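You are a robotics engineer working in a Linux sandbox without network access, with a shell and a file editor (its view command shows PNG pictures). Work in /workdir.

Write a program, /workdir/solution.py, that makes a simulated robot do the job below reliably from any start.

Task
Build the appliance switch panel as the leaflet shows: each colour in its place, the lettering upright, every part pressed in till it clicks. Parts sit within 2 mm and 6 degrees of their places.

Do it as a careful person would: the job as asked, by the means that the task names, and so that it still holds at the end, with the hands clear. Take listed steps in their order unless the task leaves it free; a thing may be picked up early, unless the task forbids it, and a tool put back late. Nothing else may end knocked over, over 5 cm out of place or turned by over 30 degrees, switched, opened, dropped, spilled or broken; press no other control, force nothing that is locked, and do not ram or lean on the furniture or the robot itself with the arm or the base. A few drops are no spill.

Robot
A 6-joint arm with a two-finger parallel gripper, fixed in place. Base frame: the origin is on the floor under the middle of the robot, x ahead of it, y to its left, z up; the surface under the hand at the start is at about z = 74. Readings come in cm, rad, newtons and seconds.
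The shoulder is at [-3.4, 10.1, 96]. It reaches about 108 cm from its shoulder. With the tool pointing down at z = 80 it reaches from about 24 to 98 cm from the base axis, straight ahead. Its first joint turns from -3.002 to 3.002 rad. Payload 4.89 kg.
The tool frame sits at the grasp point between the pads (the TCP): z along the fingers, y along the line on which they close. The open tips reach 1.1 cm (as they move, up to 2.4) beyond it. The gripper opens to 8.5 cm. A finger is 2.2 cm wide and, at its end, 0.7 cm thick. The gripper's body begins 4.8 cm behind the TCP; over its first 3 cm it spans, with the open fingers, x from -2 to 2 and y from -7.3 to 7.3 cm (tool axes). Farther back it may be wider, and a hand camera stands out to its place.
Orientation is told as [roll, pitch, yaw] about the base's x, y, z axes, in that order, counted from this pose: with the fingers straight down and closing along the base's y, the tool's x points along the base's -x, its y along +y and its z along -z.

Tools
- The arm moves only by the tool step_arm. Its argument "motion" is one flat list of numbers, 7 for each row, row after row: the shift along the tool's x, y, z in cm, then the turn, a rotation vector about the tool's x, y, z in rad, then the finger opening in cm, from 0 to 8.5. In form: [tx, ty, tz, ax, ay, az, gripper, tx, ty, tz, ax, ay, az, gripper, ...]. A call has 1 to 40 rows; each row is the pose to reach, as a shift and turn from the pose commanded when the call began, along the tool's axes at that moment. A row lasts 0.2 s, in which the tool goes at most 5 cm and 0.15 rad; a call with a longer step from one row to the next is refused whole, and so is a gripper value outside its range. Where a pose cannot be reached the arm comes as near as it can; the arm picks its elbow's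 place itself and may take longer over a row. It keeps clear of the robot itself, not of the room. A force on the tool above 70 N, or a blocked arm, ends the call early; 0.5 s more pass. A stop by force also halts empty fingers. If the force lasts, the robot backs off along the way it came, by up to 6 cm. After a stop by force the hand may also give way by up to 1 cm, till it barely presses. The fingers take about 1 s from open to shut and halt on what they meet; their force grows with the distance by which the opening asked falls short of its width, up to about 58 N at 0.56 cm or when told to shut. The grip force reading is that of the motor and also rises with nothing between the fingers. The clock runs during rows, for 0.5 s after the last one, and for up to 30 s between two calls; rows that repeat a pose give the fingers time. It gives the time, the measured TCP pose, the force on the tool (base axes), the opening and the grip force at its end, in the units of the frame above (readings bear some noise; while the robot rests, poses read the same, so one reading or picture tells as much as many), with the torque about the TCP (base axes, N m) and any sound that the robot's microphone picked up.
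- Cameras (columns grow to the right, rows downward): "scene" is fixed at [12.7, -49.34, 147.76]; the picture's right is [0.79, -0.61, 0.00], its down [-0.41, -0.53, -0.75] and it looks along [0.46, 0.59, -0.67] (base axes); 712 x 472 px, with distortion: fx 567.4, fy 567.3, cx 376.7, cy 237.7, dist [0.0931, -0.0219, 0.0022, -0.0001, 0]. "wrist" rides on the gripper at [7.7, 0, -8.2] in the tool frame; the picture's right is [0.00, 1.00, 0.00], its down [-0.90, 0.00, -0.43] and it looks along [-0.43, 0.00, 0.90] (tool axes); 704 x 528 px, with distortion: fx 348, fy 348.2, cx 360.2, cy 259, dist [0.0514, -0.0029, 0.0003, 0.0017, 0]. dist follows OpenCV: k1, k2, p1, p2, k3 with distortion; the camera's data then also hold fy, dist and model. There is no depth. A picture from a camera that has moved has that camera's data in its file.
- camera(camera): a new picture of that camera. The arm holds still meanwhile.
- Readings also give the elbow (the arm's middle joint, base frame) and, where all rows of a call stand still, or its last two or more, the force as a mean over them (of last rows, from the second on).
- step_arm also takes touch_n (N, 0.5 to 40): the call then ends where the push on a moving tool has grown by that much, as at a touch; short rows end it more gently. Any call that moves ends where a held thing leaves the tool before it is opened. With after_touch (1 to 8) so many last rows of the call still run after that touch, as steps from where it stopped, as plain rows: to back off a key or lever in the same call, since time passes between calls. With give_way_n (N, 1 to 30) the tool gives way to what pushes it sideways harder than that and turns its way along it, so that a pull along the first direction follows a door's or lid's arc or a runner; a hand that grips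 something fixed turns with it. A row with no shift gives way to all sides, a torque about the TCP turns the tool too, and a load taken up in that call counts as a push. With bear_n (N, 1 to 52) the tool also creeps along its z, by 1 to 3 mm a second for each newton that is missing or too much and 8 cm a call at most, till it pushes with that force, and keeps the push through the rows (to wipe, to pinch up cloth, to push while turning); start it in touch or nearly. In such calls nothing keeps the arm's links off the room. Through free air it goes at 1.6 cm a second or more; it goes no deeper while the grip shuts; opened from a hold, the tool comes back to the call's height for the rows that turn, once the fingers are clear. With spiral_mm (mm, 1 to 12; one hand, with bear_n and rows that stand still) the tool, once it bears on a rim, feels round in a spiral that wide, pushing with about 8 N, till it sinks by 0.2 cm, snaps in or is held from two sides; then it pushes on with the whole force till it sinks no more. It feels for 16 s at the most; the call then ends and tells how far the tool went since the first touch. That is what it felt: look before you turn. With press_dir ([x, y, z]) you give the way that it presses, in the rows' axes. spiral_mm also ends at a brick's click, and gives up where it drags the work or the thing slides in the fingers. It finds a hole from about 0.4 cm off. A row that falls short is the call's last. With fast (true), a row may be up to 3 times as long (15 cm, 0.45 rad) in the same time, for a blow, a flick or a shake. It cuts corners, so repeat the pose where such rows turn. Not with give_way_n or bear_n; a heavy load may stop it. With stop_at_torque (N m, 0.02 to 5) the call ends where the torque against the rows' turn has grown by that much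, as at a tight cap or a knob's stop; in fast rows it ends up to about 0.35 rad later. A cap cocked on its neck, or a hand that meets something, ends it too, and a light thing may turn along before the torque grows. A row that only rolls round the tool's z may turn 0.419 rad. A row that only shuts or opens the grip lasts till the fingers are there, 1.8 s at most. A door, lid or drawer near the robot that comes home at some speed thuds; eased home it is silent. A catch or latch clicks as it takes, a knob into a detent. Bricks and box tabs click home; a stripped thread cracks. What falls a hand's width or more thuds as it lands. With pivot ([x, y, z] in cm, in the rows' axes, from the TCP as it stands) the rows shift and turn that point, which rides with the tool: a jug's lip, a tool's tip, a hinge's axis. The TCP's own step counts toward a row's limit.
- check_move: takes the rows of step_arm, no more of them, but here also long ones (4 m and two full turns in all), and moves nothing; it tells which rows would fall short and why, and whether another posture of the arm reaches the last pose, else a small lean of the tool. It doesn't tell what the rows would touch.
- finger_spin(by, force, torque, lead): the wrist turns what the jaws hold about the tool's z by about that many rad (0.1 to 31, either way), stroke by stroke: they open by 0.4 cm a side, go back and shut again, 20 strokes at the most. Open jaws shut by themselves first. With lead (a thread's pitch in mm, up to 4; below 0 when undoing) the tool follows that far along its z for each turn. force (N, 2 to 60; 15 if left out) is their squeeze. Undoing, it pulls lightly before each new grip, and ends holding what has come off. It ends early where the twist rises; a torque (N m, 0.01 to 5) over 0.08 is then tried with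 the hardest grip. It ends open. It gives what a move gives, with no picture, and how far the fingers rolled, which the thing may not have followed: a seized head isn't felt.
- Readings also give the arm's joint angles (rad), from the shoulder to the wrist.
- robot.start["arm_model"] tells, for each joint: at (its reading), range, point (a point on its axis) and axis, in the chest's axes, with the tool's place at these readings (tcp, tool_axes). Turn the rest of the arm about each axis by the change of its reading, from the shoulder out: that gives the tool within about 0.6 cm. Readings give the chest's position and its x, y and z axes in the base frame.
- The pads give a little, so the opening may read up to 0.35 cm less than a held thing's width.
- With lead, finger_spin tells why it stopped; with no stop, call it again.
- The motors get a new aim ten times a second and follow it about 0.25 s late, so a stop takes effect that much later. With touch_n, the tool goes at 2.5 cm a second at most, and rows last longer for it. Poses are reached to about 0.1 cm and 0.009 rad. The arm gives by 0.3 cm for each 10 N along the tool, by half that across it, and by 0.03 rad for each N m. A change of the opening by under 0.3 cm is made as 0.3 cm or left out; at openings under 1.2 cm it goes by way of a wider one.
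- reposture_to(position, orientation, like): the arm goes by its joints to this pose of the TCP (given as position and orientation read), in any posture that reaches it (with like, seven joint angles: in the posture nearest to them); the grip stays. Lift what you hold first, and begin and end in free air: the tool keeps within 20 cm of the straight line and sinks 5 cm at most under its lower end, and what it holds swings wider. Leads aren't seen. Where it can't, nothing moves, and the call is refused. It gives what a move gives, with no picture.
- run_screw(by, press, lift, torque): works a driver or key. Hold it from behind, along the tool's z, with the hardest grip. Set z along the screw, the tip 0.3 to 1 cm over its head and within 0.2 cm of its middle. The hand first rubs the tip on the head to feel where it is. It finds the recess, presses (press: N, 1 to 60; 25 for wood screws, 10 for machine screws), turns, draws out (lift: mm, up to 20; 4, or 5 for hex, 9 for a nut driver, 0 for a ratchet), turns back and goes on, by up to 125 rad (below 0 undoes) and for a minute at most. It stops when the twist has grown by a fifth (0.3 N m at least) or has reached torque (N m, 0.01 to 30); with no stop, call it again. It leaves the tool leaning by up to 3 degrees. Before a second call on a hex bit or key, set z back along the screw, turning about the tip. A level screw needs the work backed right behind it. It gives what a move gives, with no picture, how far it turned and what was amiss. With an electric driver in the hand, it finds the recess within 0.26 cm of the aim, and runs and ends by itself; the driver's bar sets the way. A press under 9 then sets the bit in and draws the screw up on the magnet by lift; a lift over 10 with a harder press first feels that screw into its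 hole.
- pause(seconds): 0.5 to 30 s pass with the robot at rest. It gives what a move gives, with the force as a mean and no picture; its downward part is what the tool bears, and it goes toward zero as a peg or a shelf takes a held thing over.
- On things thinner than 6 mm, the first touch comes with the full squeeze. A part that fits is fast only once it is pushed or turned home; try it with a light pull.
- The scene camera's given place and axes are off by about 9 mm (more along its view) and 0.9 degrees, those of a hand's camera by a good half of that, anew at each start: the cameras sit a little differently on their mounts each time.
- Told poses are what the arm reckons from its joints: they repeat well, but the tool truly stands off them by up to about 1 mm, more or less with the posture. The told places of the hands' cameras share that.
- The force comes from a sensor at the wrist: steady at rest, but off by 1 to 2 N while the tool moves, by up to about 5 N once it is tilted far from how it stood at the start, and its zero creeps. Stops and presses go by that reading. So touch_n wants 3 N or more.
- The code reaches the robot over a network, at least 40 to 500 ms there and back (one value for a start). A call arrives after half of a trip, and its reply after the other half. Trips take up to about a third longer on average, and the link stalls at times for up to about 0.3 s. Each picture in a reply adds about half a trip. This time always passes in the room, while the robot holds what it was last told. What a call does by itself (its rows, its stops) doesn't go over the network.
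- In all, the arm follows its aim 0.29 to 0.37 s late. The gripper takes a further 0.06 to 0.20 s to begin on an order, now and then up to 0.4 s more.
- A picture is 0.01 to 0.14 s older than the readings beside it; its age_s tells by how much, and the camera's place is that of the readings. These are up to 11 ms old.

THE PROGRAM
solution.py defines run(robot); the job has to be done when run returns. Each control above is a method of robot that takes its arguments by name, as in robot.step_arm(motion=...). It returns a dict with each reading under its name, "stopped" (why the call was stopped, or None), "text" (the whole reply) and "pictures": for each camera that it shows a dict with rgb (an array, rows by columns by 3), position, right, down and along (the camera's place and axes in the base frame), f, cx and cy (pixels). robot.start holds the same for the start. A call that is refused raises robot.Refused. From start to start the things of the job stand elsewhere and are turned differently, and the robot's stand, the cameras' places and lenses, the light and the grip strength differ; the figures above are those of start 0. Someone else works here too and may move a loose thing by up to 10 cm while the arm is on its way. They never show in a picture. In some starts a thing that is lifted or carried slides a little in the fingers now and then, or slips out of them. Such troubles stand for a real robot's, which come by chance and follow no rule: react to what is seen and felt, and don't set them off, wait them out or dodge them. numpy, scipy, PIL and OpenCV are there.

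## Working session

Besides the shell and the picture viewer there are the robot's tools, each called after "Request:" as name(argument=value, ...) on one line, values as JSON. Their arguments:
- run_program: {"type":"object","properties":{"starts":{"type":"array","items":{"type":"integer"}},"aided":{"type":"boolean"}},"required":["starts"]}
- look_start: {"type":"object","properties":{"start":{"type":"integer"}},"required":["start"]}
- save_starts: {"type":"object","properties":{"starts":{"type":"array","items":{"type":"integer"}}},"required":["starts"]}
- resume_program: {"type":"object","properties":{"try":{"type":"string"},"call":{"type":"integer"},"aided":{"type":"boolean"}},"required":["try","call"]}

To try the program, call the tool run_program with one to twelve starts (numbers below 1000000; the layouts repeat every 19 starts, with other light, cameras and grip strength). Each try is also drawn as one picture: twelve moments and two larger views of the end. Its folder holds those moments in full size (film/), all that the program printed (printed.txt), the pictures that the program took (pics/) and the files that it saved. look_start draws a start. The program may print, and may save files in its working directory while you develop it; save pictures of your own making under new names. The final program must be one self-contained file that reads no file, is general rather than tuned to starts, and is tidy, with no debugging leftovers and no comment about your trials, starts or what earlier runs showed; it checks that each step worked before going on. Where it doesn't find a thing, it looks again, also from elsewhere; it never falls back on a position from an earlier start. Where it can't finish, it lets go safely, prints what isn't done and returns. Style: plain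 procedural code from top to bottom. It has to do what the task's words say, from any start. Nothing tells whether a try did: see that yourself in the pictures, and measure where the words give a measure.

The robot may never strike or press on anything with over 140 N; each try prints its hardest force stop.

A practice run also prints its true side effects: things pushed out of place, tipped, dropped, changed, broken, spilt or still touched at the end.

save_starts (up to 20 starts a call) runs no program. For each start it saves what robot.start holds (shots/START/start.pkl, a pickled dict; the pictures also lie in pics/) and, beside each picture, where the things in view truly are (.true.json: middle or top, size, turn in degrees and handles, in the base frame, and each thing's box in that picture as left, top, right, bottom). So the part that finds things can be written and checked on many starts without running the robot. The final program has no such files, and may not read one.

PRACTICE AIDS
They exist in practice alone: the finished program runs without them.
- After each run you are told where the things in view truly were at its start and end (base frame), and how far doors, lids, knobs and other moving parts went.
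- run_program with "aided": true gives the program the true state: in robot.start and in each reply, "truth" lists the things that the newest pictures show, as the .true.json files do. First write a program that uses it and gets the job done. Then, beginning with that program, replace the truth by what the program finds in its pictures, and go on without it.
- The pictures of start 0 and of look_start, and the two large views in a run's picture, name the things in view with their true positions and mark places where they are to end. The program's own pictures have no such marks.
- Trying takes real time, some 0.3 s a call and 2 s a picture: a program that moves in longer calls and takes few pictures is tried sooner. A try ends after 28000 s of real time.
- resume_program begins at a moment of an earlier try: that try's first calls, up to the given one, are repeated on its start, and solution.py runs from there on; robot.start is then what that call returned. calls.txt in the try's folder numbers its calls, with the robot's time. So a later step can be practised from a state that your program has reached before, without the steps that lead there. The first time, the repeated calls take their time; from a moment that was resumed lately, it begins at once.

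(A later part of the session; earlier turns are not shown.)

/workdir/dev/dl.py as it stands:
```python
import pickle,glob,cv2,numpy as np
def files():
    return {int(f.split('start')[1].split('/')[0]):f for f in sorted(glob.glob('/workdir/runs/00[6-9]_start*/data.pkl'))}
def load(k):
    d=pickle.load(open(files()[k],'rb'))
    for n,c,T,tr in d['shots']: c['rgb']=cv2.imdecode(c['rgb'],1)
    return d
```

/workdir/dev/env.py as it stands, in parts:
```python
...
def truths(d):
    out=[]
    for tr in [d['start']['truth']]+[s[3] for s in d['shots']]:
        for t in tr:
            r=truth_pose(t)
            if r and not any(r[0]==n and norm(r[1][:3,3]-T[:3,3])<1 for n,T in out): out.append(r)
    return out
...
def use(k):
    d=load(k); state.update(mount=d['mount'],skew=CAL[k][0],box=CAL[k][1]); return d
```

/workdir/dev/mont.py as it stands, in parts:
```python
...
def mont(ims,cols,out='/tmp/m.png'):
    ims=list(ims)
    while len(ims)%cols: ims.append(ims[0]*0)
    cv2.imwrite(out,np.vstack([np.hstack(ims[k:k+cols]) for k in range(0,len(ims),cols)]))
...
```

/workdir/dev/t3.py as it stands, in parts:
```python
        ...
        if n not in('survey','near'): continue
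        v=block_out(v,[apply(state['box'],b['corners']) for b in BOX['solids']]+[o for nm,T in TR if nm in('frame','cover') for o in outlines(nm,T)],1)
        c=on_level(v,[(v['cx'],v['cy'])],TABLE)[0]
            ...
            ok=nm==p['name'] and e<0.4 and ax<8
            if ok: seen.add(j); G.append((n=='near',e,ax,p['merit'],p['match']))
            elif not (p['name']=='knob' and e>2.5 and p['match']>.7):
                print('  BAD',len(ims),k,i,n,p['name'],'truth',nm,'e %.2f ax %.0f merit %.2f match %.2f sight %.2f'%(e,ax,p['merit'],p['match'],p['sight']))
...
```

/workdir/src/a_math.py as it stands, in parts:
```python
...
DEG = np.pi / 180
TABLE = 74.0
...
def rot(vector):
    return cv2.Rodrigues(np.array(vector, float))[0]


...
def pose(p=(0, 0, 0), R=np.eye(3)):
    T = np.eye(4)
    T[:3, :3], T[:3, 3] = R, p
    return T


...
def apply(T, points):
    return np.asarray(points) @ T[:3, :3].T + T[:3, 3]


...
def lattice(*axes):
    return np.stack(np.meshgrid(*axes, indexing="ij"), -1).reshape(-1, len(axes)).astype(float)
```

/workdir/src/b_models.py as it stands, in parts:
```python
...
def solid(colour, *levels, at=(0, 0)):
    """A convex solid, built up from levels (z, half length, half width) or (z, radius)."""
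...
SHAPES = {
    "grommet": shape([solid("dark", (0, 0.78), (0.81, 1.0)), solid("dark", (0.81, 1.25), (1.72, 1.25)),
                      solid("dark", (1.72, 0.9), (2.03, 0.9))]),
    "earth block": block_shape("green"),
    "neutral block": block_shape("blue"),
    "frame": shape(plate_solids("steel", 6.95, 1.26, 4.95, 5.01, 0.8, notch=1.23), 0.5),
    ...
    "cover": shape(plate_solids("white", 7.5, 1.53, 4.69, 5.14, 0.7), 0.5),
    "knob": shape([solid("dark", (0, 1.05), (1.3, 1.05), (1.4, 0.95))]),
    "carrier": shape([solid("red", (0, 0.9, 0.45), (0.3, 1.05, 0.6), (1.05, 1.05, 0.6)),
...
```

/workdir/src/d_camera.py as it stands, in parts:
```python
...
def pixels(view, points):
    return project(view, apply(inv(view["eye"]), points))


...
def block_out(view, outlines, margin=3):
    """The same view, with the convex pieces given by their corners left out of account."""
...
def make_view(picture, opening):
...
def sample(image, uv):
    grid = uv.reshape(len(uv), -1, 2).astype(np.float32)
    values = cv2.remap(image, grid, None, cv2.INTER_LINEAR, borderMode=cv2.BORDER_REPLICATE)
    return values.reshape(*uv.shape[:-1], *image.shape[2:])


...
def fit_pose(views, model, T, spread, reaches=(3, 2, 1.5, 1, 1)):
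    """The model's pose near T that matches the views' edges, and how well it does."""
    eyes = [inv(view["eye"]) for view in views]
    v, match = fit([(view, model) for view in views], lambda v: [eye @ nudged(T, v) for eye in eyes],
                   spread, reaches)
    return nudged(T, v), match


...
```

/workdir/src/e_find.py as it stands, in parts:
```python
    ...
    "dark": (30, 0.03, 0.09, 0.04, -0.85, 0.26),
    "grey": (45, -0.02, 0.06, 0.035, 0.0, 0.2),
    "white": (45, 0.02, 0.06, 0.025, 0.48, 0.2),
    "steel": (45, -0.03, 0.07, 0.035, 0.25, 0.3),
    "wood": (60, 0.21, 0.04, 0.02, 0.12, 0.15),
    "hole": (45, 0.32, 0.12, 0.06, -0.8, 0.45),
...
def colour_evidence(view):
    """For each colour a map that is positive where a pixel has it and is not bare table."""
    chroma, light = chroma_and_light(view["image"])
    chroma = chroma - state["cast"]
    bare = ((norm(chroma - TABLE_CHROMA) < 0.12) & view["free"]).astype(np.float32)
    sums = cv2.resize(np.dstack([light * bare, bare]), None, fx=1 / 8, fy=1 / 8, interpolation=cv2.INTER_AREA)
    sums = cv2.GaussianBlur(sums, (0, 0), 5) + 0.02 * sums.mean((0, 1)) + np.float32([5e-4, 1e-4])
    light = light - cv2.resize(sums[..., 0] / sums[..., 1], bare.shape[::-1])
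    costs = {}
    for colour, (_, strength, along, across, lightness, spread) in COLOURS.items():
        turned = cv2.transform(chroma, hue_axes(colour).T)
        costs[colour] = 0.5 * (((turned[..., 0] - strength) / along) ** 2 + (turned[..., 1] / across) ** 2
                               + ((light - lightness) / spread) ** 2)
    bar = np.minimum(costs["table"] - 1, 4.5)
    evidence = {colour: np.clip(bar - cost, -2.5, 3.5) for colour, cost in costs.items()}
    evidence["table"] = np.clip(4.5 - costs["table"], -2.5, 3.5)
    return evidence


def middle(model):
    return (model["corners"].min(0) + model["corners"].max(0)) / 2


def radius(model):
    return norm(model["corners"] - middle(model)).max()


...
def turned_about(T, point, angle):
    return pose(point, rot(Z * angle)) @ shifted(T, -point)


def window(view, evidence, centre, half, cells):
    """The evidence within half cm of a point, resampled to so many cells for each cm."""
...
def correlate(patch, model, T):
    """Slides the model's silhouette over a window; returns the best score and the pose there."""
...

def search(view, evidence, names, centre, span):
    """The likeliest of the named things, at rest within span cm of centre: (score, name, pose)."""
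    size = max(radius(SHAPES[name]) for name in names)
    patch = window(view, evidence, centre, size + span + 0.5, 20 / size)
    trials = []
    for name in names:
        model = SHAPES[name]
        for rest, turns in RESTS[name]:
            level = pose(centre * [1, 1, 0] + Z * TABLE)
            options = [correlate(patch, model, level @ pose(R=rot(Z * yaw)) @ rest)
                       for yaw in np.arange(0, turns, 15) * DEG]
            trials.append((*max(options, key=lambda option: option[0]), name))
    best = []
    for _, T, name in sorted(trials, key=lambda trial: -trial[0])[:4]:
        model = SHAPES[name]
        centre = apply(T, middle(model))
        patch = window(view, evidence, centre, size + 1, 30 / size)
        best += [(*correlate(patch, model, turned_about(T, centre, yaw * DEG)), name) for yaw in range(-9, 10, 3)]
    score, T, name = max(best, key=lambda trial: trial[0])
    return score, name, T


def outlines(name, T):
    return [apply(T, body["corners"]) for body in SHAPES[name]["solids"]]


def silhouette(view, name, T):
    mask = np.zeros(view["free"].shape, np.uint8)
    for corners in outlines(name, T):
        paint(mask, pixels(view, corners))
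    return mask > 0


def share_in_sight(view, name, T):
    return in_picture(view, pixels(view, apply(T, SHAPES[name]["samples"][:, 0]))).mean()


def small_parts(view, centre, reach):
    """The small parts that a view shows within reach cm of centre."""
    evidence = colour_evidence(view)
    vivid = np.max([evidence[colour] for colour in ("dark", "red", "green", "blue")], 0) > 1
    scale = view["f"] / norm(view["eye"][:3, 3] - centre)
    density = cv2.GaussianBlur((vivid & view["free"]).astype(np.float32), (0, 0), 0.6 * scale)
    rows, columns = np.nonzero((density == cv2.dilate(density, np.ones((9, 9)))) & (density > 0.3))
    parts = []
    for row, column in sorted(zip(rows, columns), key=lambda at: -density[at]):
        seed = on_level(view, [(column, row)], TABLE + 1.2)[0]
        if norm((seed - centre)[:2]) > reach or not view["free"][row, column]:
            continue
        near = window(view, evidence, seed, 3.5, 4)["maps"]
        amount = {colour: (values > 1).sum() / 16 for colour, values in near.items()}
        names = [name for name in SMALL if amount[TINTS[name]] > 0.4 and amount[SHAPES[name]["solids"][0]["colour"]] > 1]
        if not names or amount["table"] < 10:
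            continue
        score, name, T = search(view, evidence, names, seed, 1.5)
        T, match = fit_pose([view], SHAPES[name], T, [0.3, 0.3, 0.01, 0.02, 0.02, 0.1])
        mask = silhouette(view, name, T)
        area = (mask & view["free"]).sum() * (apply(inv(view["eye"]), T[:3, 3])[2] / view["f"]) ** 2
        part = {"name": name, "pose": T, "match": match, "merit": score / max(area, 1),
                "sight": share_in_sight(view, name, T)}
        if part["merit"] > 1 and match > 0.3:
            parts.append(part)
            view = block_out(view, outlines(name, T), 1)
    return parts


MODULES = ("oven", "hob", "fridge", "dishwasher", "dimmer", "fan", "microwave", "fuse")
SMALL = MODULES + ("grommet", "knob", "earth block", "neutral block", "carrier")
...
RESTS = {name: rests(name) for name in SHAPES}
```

View /tmp/m.png

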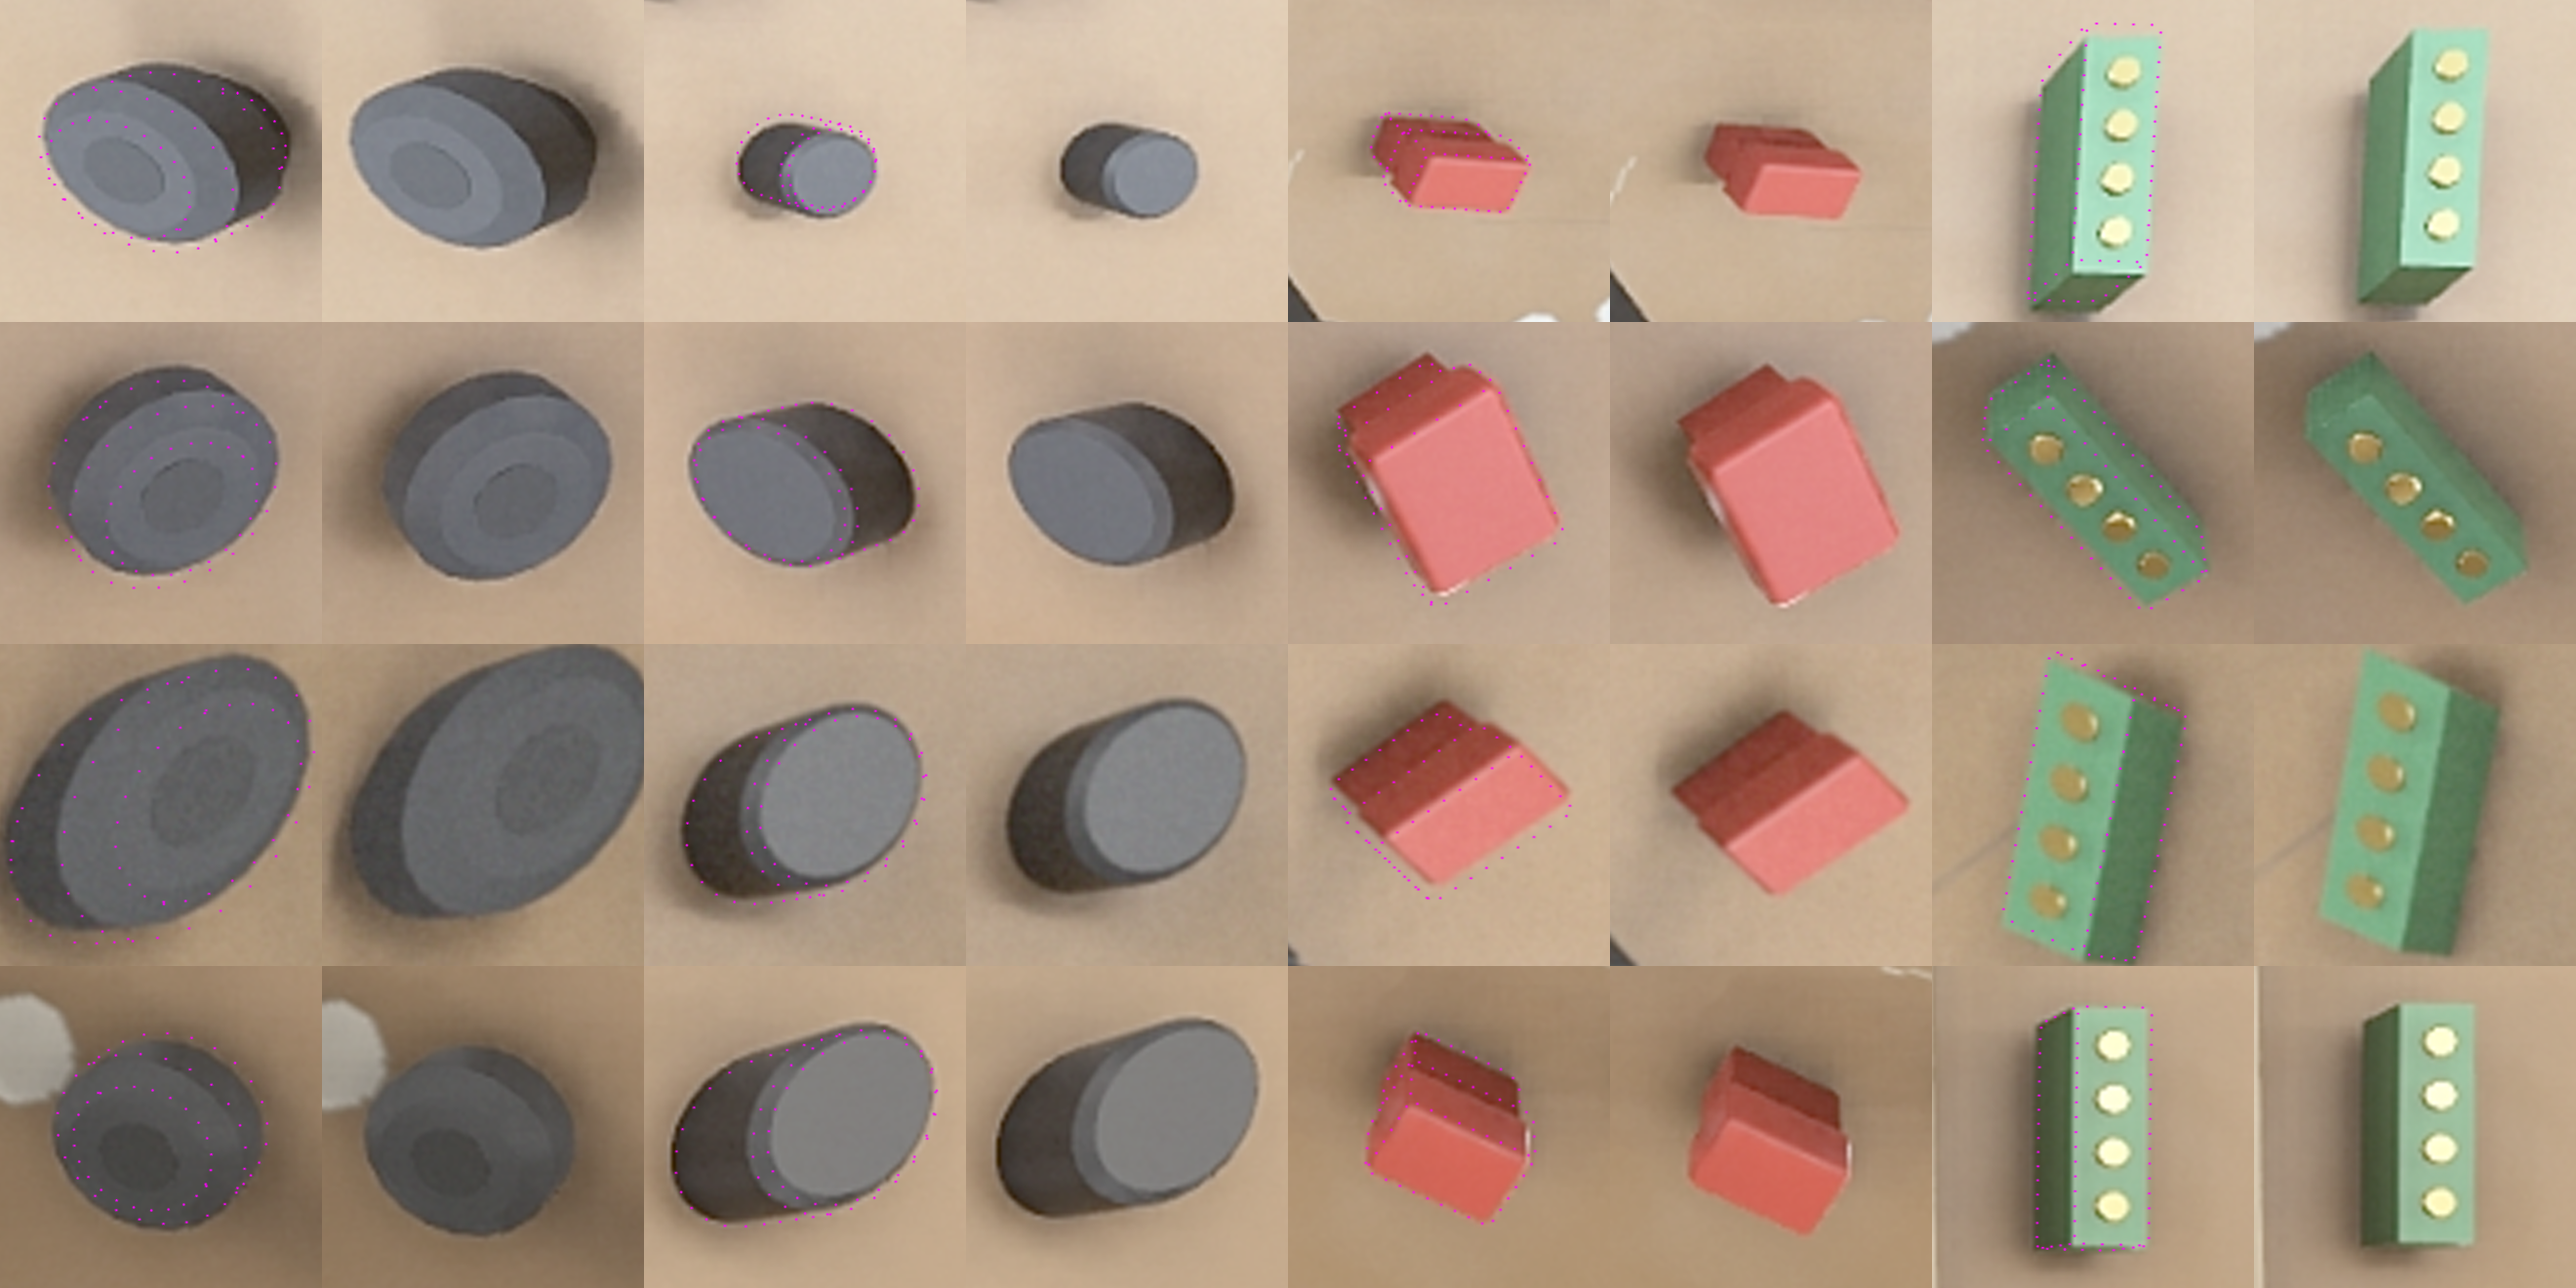

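```bash
cd /workdir && python - <<'E'
s=open('src/b_models.py').read()
s=s.replace('''solid("dark", (0, 0.78), (0.81, 1.0)), solid("dark", (0.81, 1.25), (1.72, 1.25)),
                      solid("dark", (1.72, 0.9), (2.03, 0.9))]),''','''solid("dark", (0, 0.78), (0.4, 0.98), (0.81, 1.0)),
                      solid("dark", (0.81, 1.25), (1.72, 1.25), (2.03, 0.9))]),''')
s=s.replace('(1.3, 1.05), (1.4, 0.95)','(1.25, 1.05), (1.4, 0.9)')
for c in ('white','grey','steel'): s=s.replace('"%s"'%c,'"pale"')
open('src/b_models.py','w').write(s)
s=open('src/e_find.py').read()
s=s.replace('''    "grey": (45, -0.02, 0.06, 0.035, 0.0, 0.2),
    "white": (45, 0.02, 0.06, 0.025, 0.48, 0.2),
    "steel": (45, -0.03, 0.07, 0.035, 0.25, 0.3),
''','''    "pale": (45, 0.0, 0.08, 0.035, 0.28, 0.3),
''')
s=s.replace('''    costs = {}
''','''    glaring = view["image"].min(-1) > 228
    chroma[glaring], light[glaring] = 0, np.maximum(light[glaring], 0.5)
    costs = {}
''')
s=s.replace('''    evidence["table"] = np.clip(4.5 - costs["table"], -2.5, 3.5)
    return evidence''','''    return {**evidence, "table": np.clip(4.5 - costs["table"], -2.5, 3.5), "light": light}''')
i=s.index('def search'); j=s.index('def outlines')
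s=s[:i]+'''def search(view, evidence, names, centre, span):
    """The likeliest of the named things, at rest within span cm of centre."""
    size = max(radius(SHAPES[name]) for name in names)
    patch = window(view, evidence, centre, size + span + 0.5, 20 / size)
    level = pose(centre * [1, 1, 0] + Z * TABLE)
    trials = []
    for name in names:
        for index, (rest, turns) in enumerate(RESTS[name]):
            score, T = max((correlate(patch, SHAPES[name], level @ pose(R=rot(Z * yaw)) @ rest)
                            for yaw in np.arange(0, turns, 15) * DEG), key=lambda option: option[0])
            odds = 1 if index == 0 else 0.8
            trials.append((score * odds, odds, name, T))
    found = []
    for _, odds, name, T in sorted(trials, key=lambda trial: -trial[0])[:4]:
        model = SHAPES[name]
        centre = apply(T, middle(model))
        patch = window(view, evidence, centre, size + 1, 30 / size)
        score, T = max((correlate(patch, model, turned_about(T, centre, yaw * DEG)) for yaw in range(-9, 10, 3)),
                       key=lambda option: option[0])
        T, match = fit_pose([view], model, T, [0.3, 0.3, 0.01, 0.02, 0.02, 0.1])
        area = (silhouette(view, name, T) & view["free"]).sum() * (patch["zoom"] / patch["cells"]) ** 2
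        found.append({"name": name, "pose": T, "match": match, "rank": score * odds * (1 + match),
                      "merit": score / max(area, 1), "sight": share_in_sight(view, name, T)})
    return max(found, key=lambda thing: thing["rank"])


'''+s[j:]
i=s.index('        score, name, T = search(view'); j=s.index('MODULES = ')
s=s[:i]+'''        part = search(view, evidence, [name for name in names if name != "fan"], seed, 1.5)
        if part["merit"] > 1.3 and part["match"] > 0.35:
            if part["name"] == "dimmer":
                part["light"] = head_lightness(view, evidence, part["pose"])
                if part["light"] < 0.33:
                    part["name"] = "fan"
            parts.append(part)
            view = block_out(view, outlines(part["name"], part["pose"]), 1)
    return parts


'''+s[j:]
s=s.replace('''def small_parts''','''def head_lightness(view, evidence, T):
    """How light the upper face of a module's head is, against the table."""
    points = lattice(np.linspace(-1, 1, 6), np.linspace(-1, 1, 6), np.linspace(-1, 1, 6)) * 0.7
    up = np.argmax(np.abs(T[2, :3]))
    points[:, up] = np.sign(T[2, up])
    uv = pixels(view, apply(T, points * [1.5, 1.2, 0.49] + Z * 0.66))
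    return np.median(sample(evidence["light"], uv))


def small_parts''')
open('src/e_find.py','w').write(s)
s=open('dev/t3.py').read()
s=s.replace("[o for nm,T in TR if nm in('frame','cover') for o in outlines(nm,T)]","[apply(T,lattice([-7.6,7.6],[-8,8],[-1.2,0.8])) for nm,T in TR if nm in('frame','cover')]")
s=s.replace("            if ok: seen","            if 'light' in p and p['sight']>.8: LL.setdefault(nm,[]).append(p['light'])\n            if ok: seen").replace("ims=[]","ims=[]; LL={}")
s=s.replace("elif not (","elif p['sight']>.6 and not (").replace("p['match']>.7","p['pose'][2,2]>.9")
s+="for k,v in LL.items(): print(k,np.percentile(v,[0,5,50,95,100]))\n"
open('dev/t3.py','w').write(s)
E
python dev/t3.py
```

```text
1 missing [] near e 0.12 ax 2.0 merit [1.968 2.18  3.013] match [0.533 0.671 0.813] 8.9
2 missing [] near e 0.08 ax 2.2 merit [2.334 2.481 3.065] match [0.611 0.721 0.827] 10.2
3 missing [] near e 0.13 ax 2.8 merit [2.193 2.566 3.045] match [0.6   0.716 0.831] 9.1
  BAD 0 4 14 survey fuse truth fuse e 0.86 ax 1 merit 3.12 match 0.71 sight 0.75
4 missing [] near e 0.16 ax 2.5 merit [2.234 2.39  3.142] match [0.611 0.71  0.803] 9.8
5 missing [] near e 0.23 ax 2.2 merit [2.23 2.35 2.99] match [0.5   0.624 0.786] 9.0
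6 missing [] near e 0.11 ax 2.4 merit [1.565 2.183 2.967] match [0.583 0.66  0.769] 9.2
7 missing [] near e 0.12 ax 2.2 merit [2.238 2.641 3.039] match [0.538 0.669 0.806] 8.8
8 missing [] near e 0.19 ax 2.5 merit [2.371 2.509 2.99 ] match [0.619 0.698 0.816] 10.2
9 missing [] near e 0.27 ax 2.4 merit [2.612 2.699 3.187] match [0.538 0.695 0.803] 9.3
10 missing [] near e 0.15 ax 2.7 merit [1.964 2.432 2.979] match [0.5   0.722 0.833] 9.7
11 missing [] near e 0.12 ax 2.2 merit [2.045 2.471 3.01 ] match [0.594 0.695 0.8  ] 10.9
12 missing [] near e 0.23 ax 2.5 merit [2.34  2.41  2.978] match [0.727 0.765 0.836] 9.9
13 missing [] near e 0.14 ax 2.6 merit [2.04  2.209 2.947] match [0.444 0.648 0.732] 9.0
14 missing [] near e 0.21 ax 2.7 merit [1.866 2.361 2.859] match [0.567 0.715 0.797] 11.3
  BAD 1 15 12 survey fan truth knob e 7.12 ax 0 merit 1.62 match 0.67 sight 1.00
15 missing [] near e 0.14 ax 2.7 merit [2.387 2.561 3.067] match [0.62  0.713 0.788] 13.6
  BAD 2 16 12 survey fan truth grommet e 8.20 ax 0 merit 1.30 match 0.52 sight 1.00
  BAD 3 16 13 survey carrier truth oven e 1.00 ax 88 merit 2.02 match 0.55 sight 0.63
16 missing [] near e 0.15 ax 2.3 merit [2.131 2.52  2.976] match [0.6   0.699 0.775] 11.9
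17 missing [] near e 0.15 ax 3.6 merit [2.185 2.382 2.989] match [0.577 0.719 0.822] 11.3
18 missing [] near e 0.18 ax 2.0 merit [2.108 2.405 2.864] match [0.663 0.724 0.813] 9.7
19 missing [] near e 0.19 ax 2.1 merit [2.32  2.596 3.037] match [0.639 0.729 0.778] 11.3
fan [-0.003  0.025  0.122  0.249  0.311]
dimmer [0.406 0.427 0.5   0.542 0.562]
knob [0.235 0.235 0.235 0.235 0.235]
grommet [0.147 0.147 0.147 0.147 0.147]
```

View /tmp/m.png

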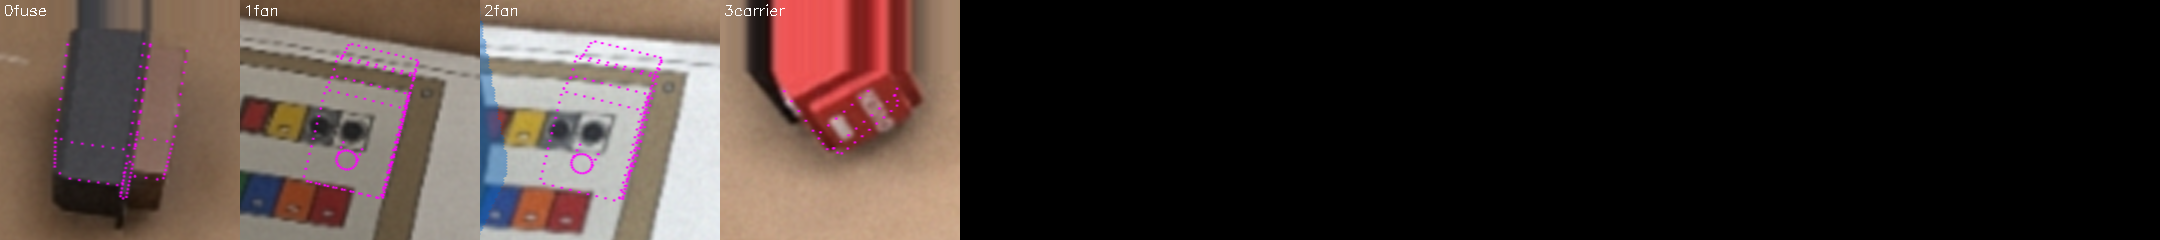

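```bash
cd /workdir && cat >> dev/env.py <<'E'
def ortho(v,T,half,s=40,z=0,grid=True):
    hx,hy=half if np.ndim(half) else (half,half)
    a=np.arange(-hx,hx,1/s); b=np.arange(-hy,hy,1/s); P=lattice(-a,-b,[z]).reshape(len(a),len(b),3)
    im=np.ascontiguousarray(sample(v['rgb'],pixels(v,apply(T,P)))[...,::-1])
    if grid:
        for i in range(-int(hx),int(hx)+1):
            for j in range(-int(hy),int(hy)+1): cv2.circle(im,(int((hy-j)*s),int((hx-i)*s)),2 if i%5==0 and j%5==0 else 1,(255,0,255),-1)
    return im
E
cat > /tmp/v.py <<'E'
exec(open('/workdir/dev/env.py').read())
d=use(7); TR=dict(truths(d)); V=[make_view(c,8.5) for n,c,T,tr in d['shots']]
F=TR['frame']; C=TR['cover']
mont([ortho(V[12],F,10,z=.8),ortho(V[11],F,10,z=0),ortho(V[12],F,10,z=-1.2),ortho(V[14],C,10,z=.7),ortho(V[5],C,10,z=0),ortho(V[19],C,10,z=-1.2)],3)
print([t for s in d['shots'] for t in s[3] if t['name']=='leaflet'][:1])
E
python /tmp/v.py
```

```text
[]
```

View /tmp/m.png

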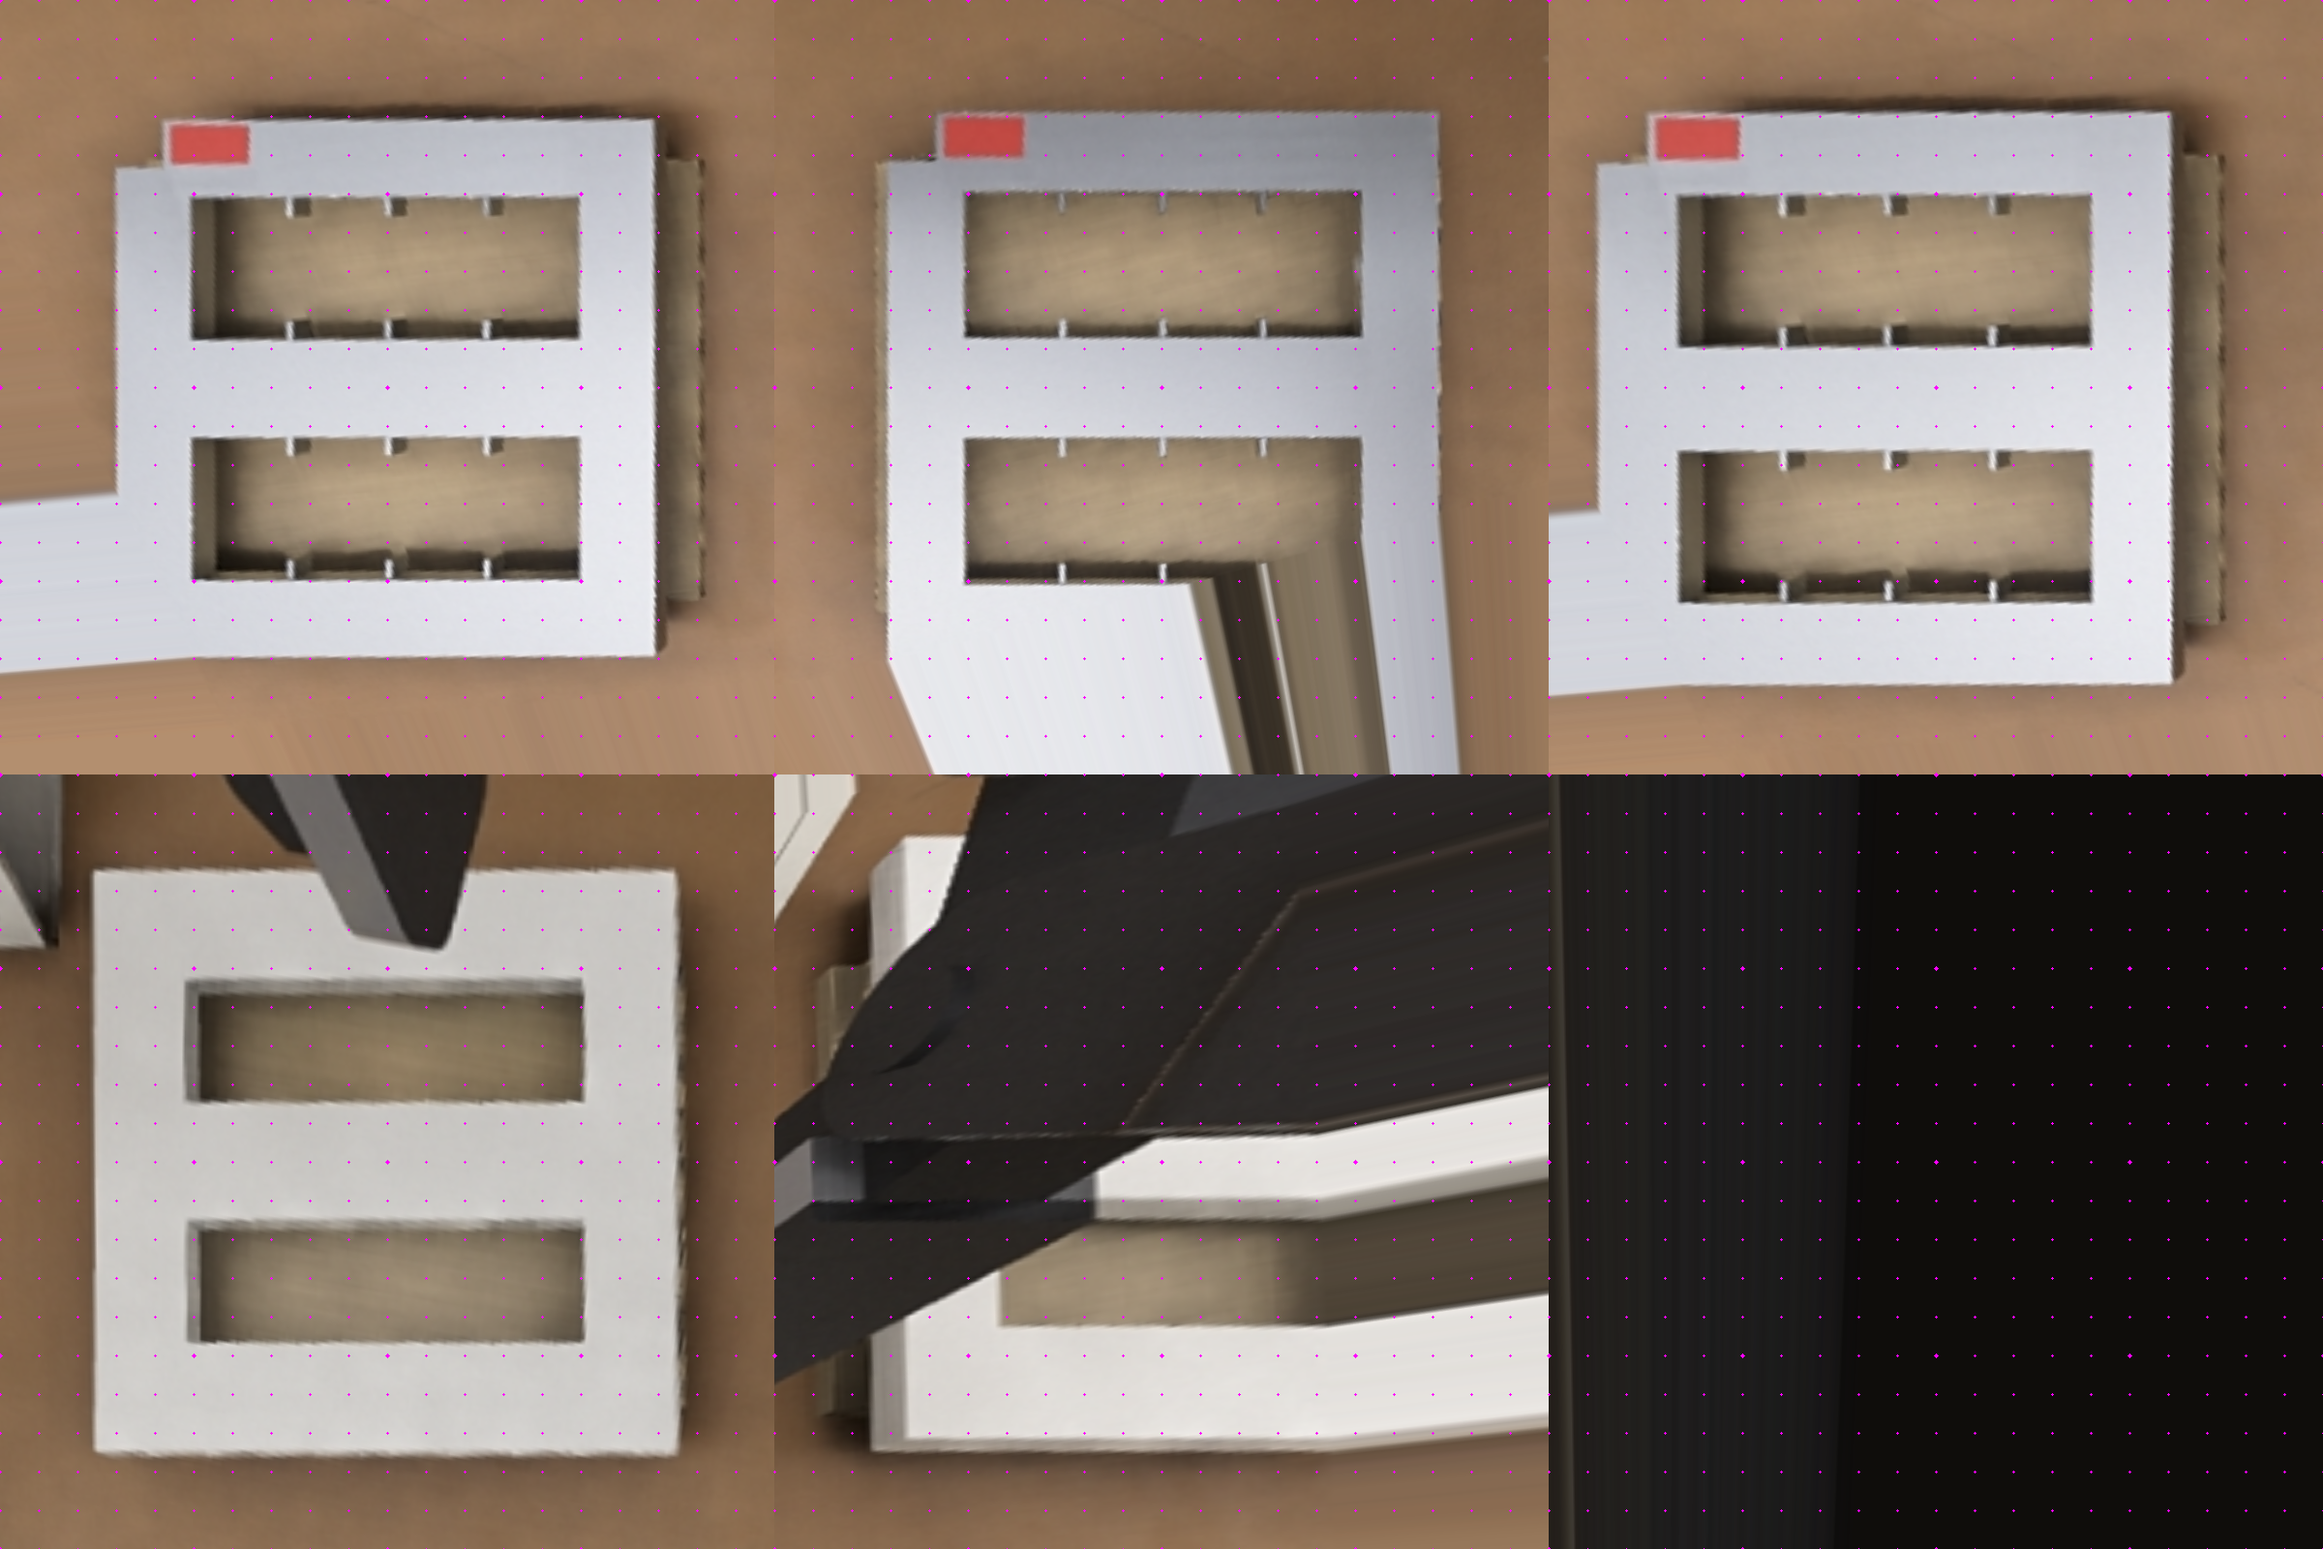

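```bash
cd /workdir && cat > /tmp/v.py <<'E'
exec(open('/workdir/dev/env.py').read())
ims=[]
for k in sorted(files()):
    d=use(k); L=[t for s in d['shots'] for t in s[3] if t['name']=='leaflet'][:1]
    if L:
        t=L[0]; print(k,np.array(t['centre'])-d['B'],t['size'],t['yaw'],t['tilt'],t['foot_top_z'])
        if k in(2,10,19):
            V=[make_view(c,8.5) for n,c,T,tr in d['shots']]
            T=pose(t['centre'],rot(Z*(t['yaw']+90)*DEG))
            ims+=[ortho(V[i],T,(20,30),12,z=-13.3) for i in (0,11,12,14)]
mont(ims,4)
E
python /tmp/v.py
```

```text
Traceback (most recent call last):
  File "/tmp/v.py", line 11, in <module>
    mont(ims,4)
    ~~~~^^^^^^^
  File "/workdir/dev/mont.py", line 5, in mont
    cv2.imwrite(out,np.vstack([np.hstack(ims[k:k+cols]) for k in range(0,len(ims),cols)]))
                    ~~~~~~~~~^^^^^^^^^^^^^^^^^^^^^^^^^^^^^^^^^^^^^^^^^^^^^^^^^^^^^^^^^^^^
ValueError: need at least one array to concatenate
```

View /tmp/m.png

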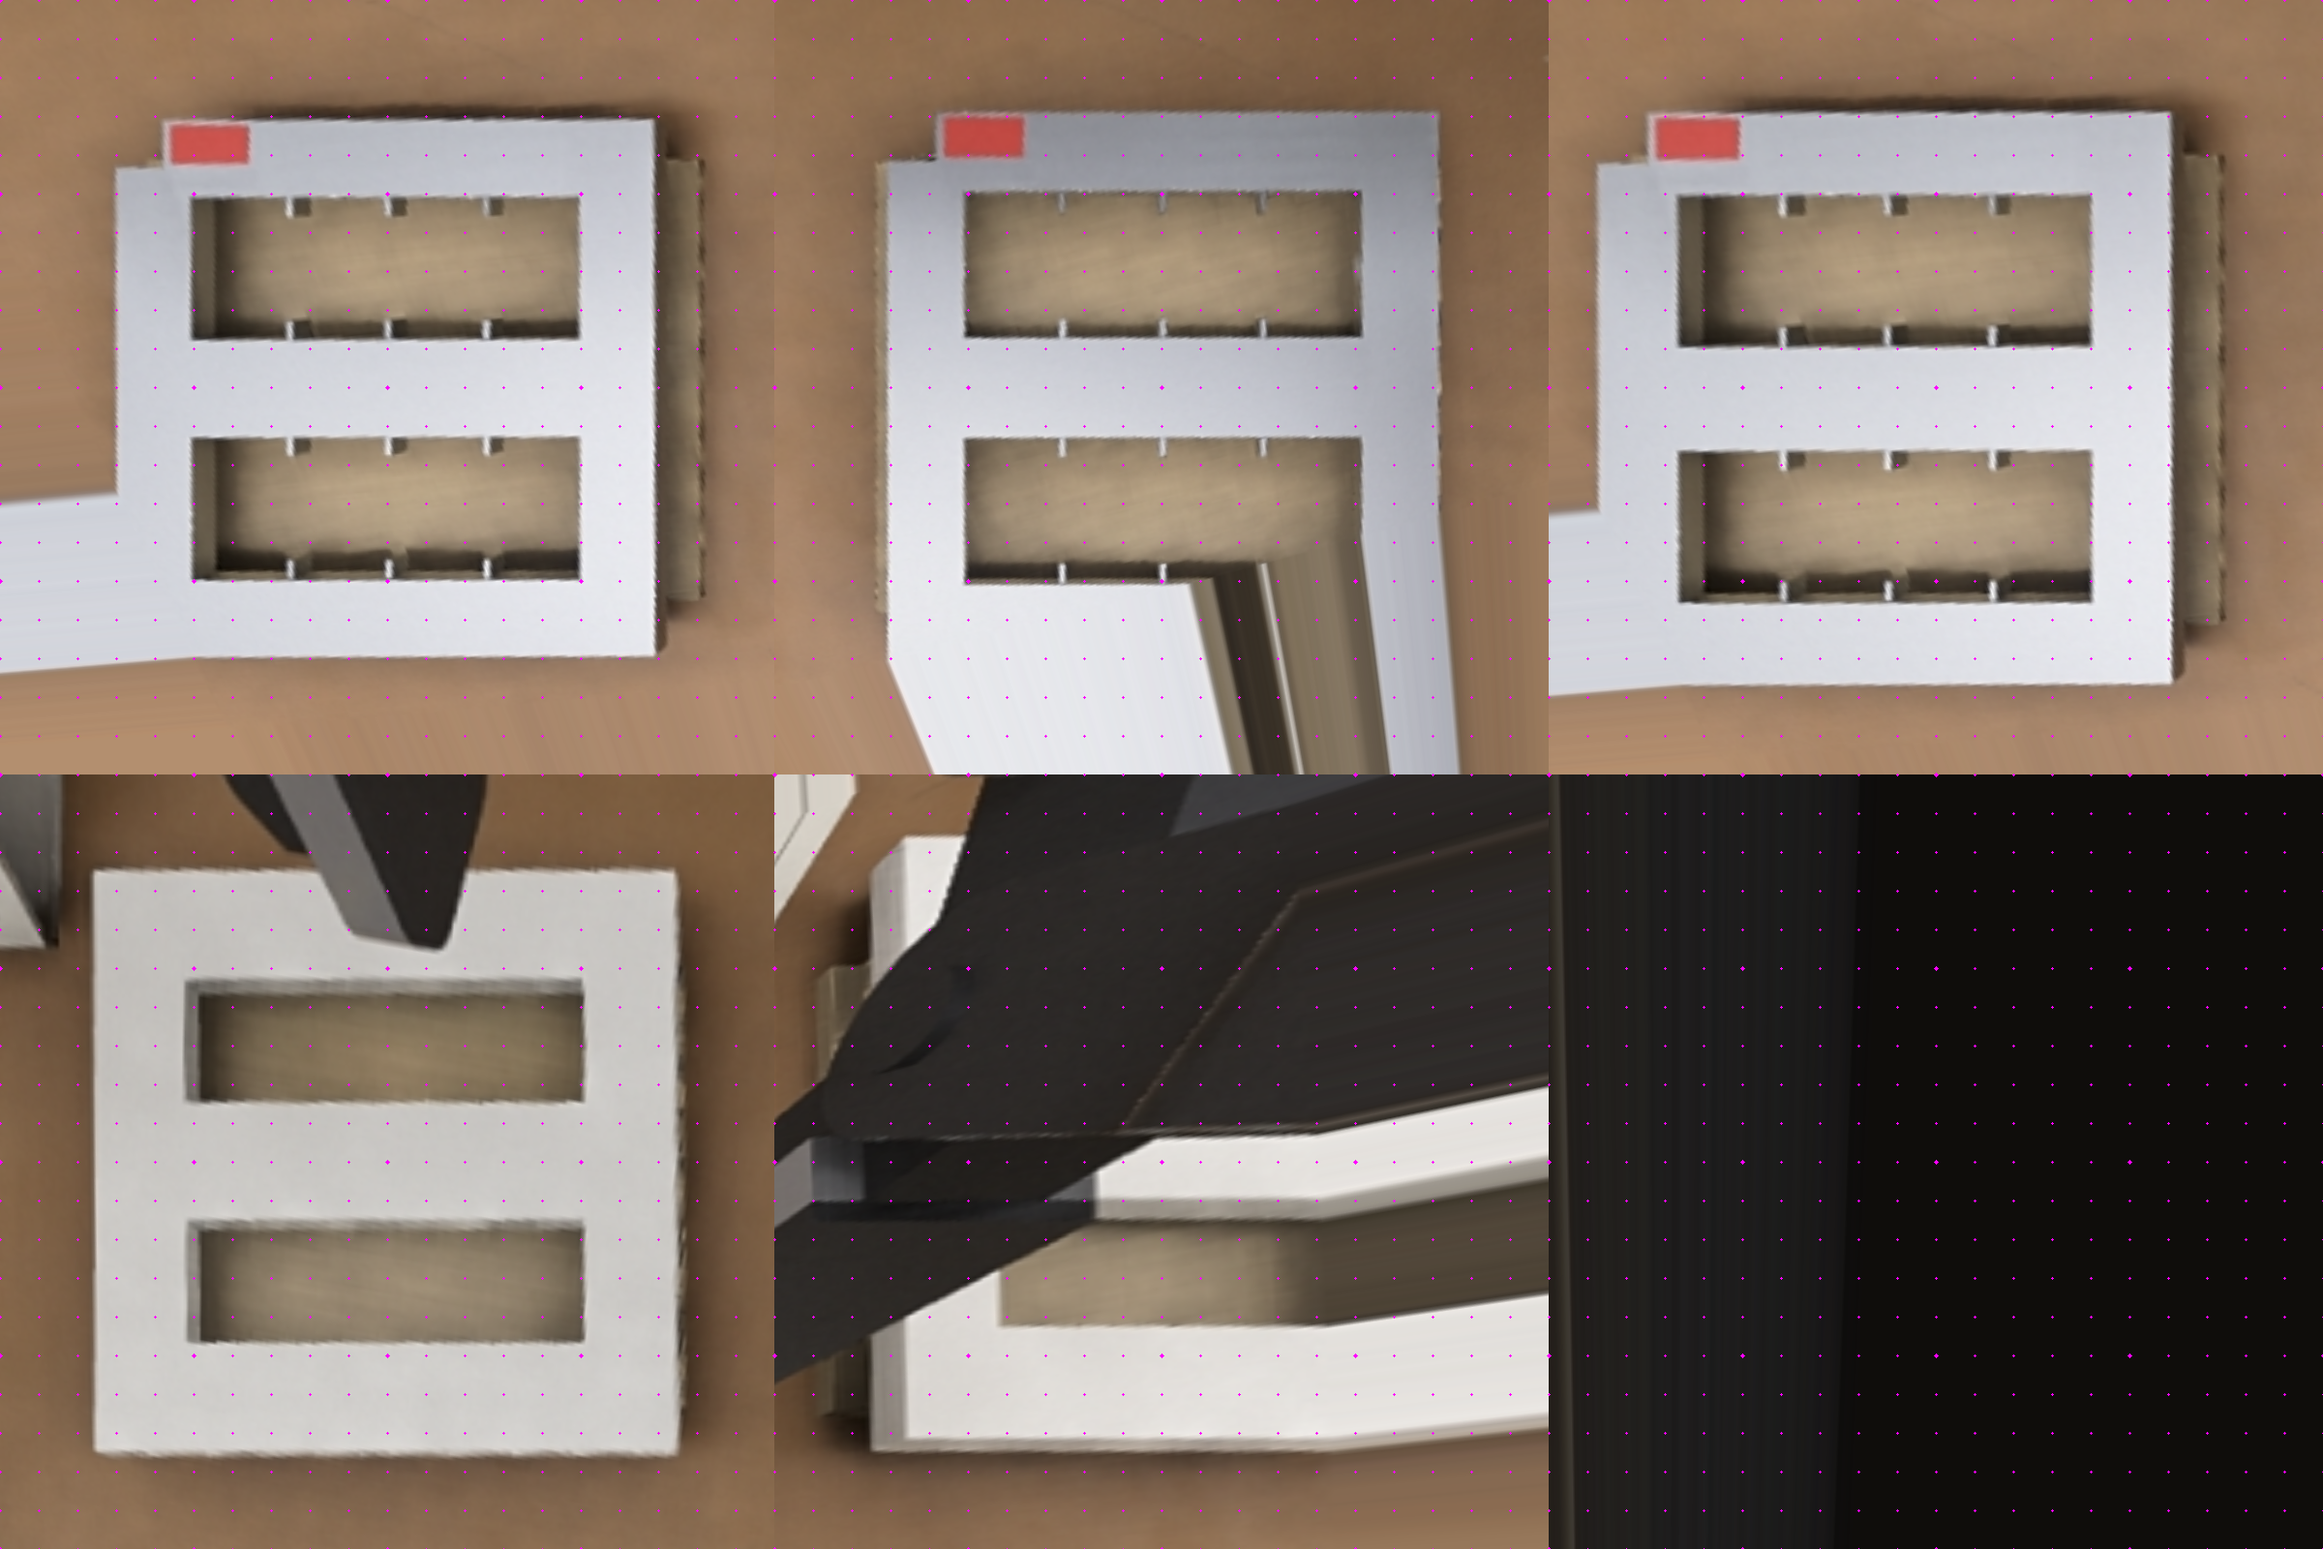

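```bash
cd /workdir && cat > /tmp/v.py <<'E'
exec(open('/workdir/dev/env.py').read())
ims=[]
for k,c,y in ((2,(88.7,21.3,87.3),-93),(10,(105.9,8.1,87.3),-93),(19,(94.9,22.7,87.3),-87)):
    d=use(k); V=[make_view(c,8.5) for n,c,T,tr in d['shots']]
    T=pose(c,rot(Z*(y+90)*DEG))
    ims+=[ortho(V[i],T,(20,30),8,z=-13.3) for i in (0,11,12,14)]
mont(ims,4)
E
python /tmp/v.py
```

```text
(no output)
```

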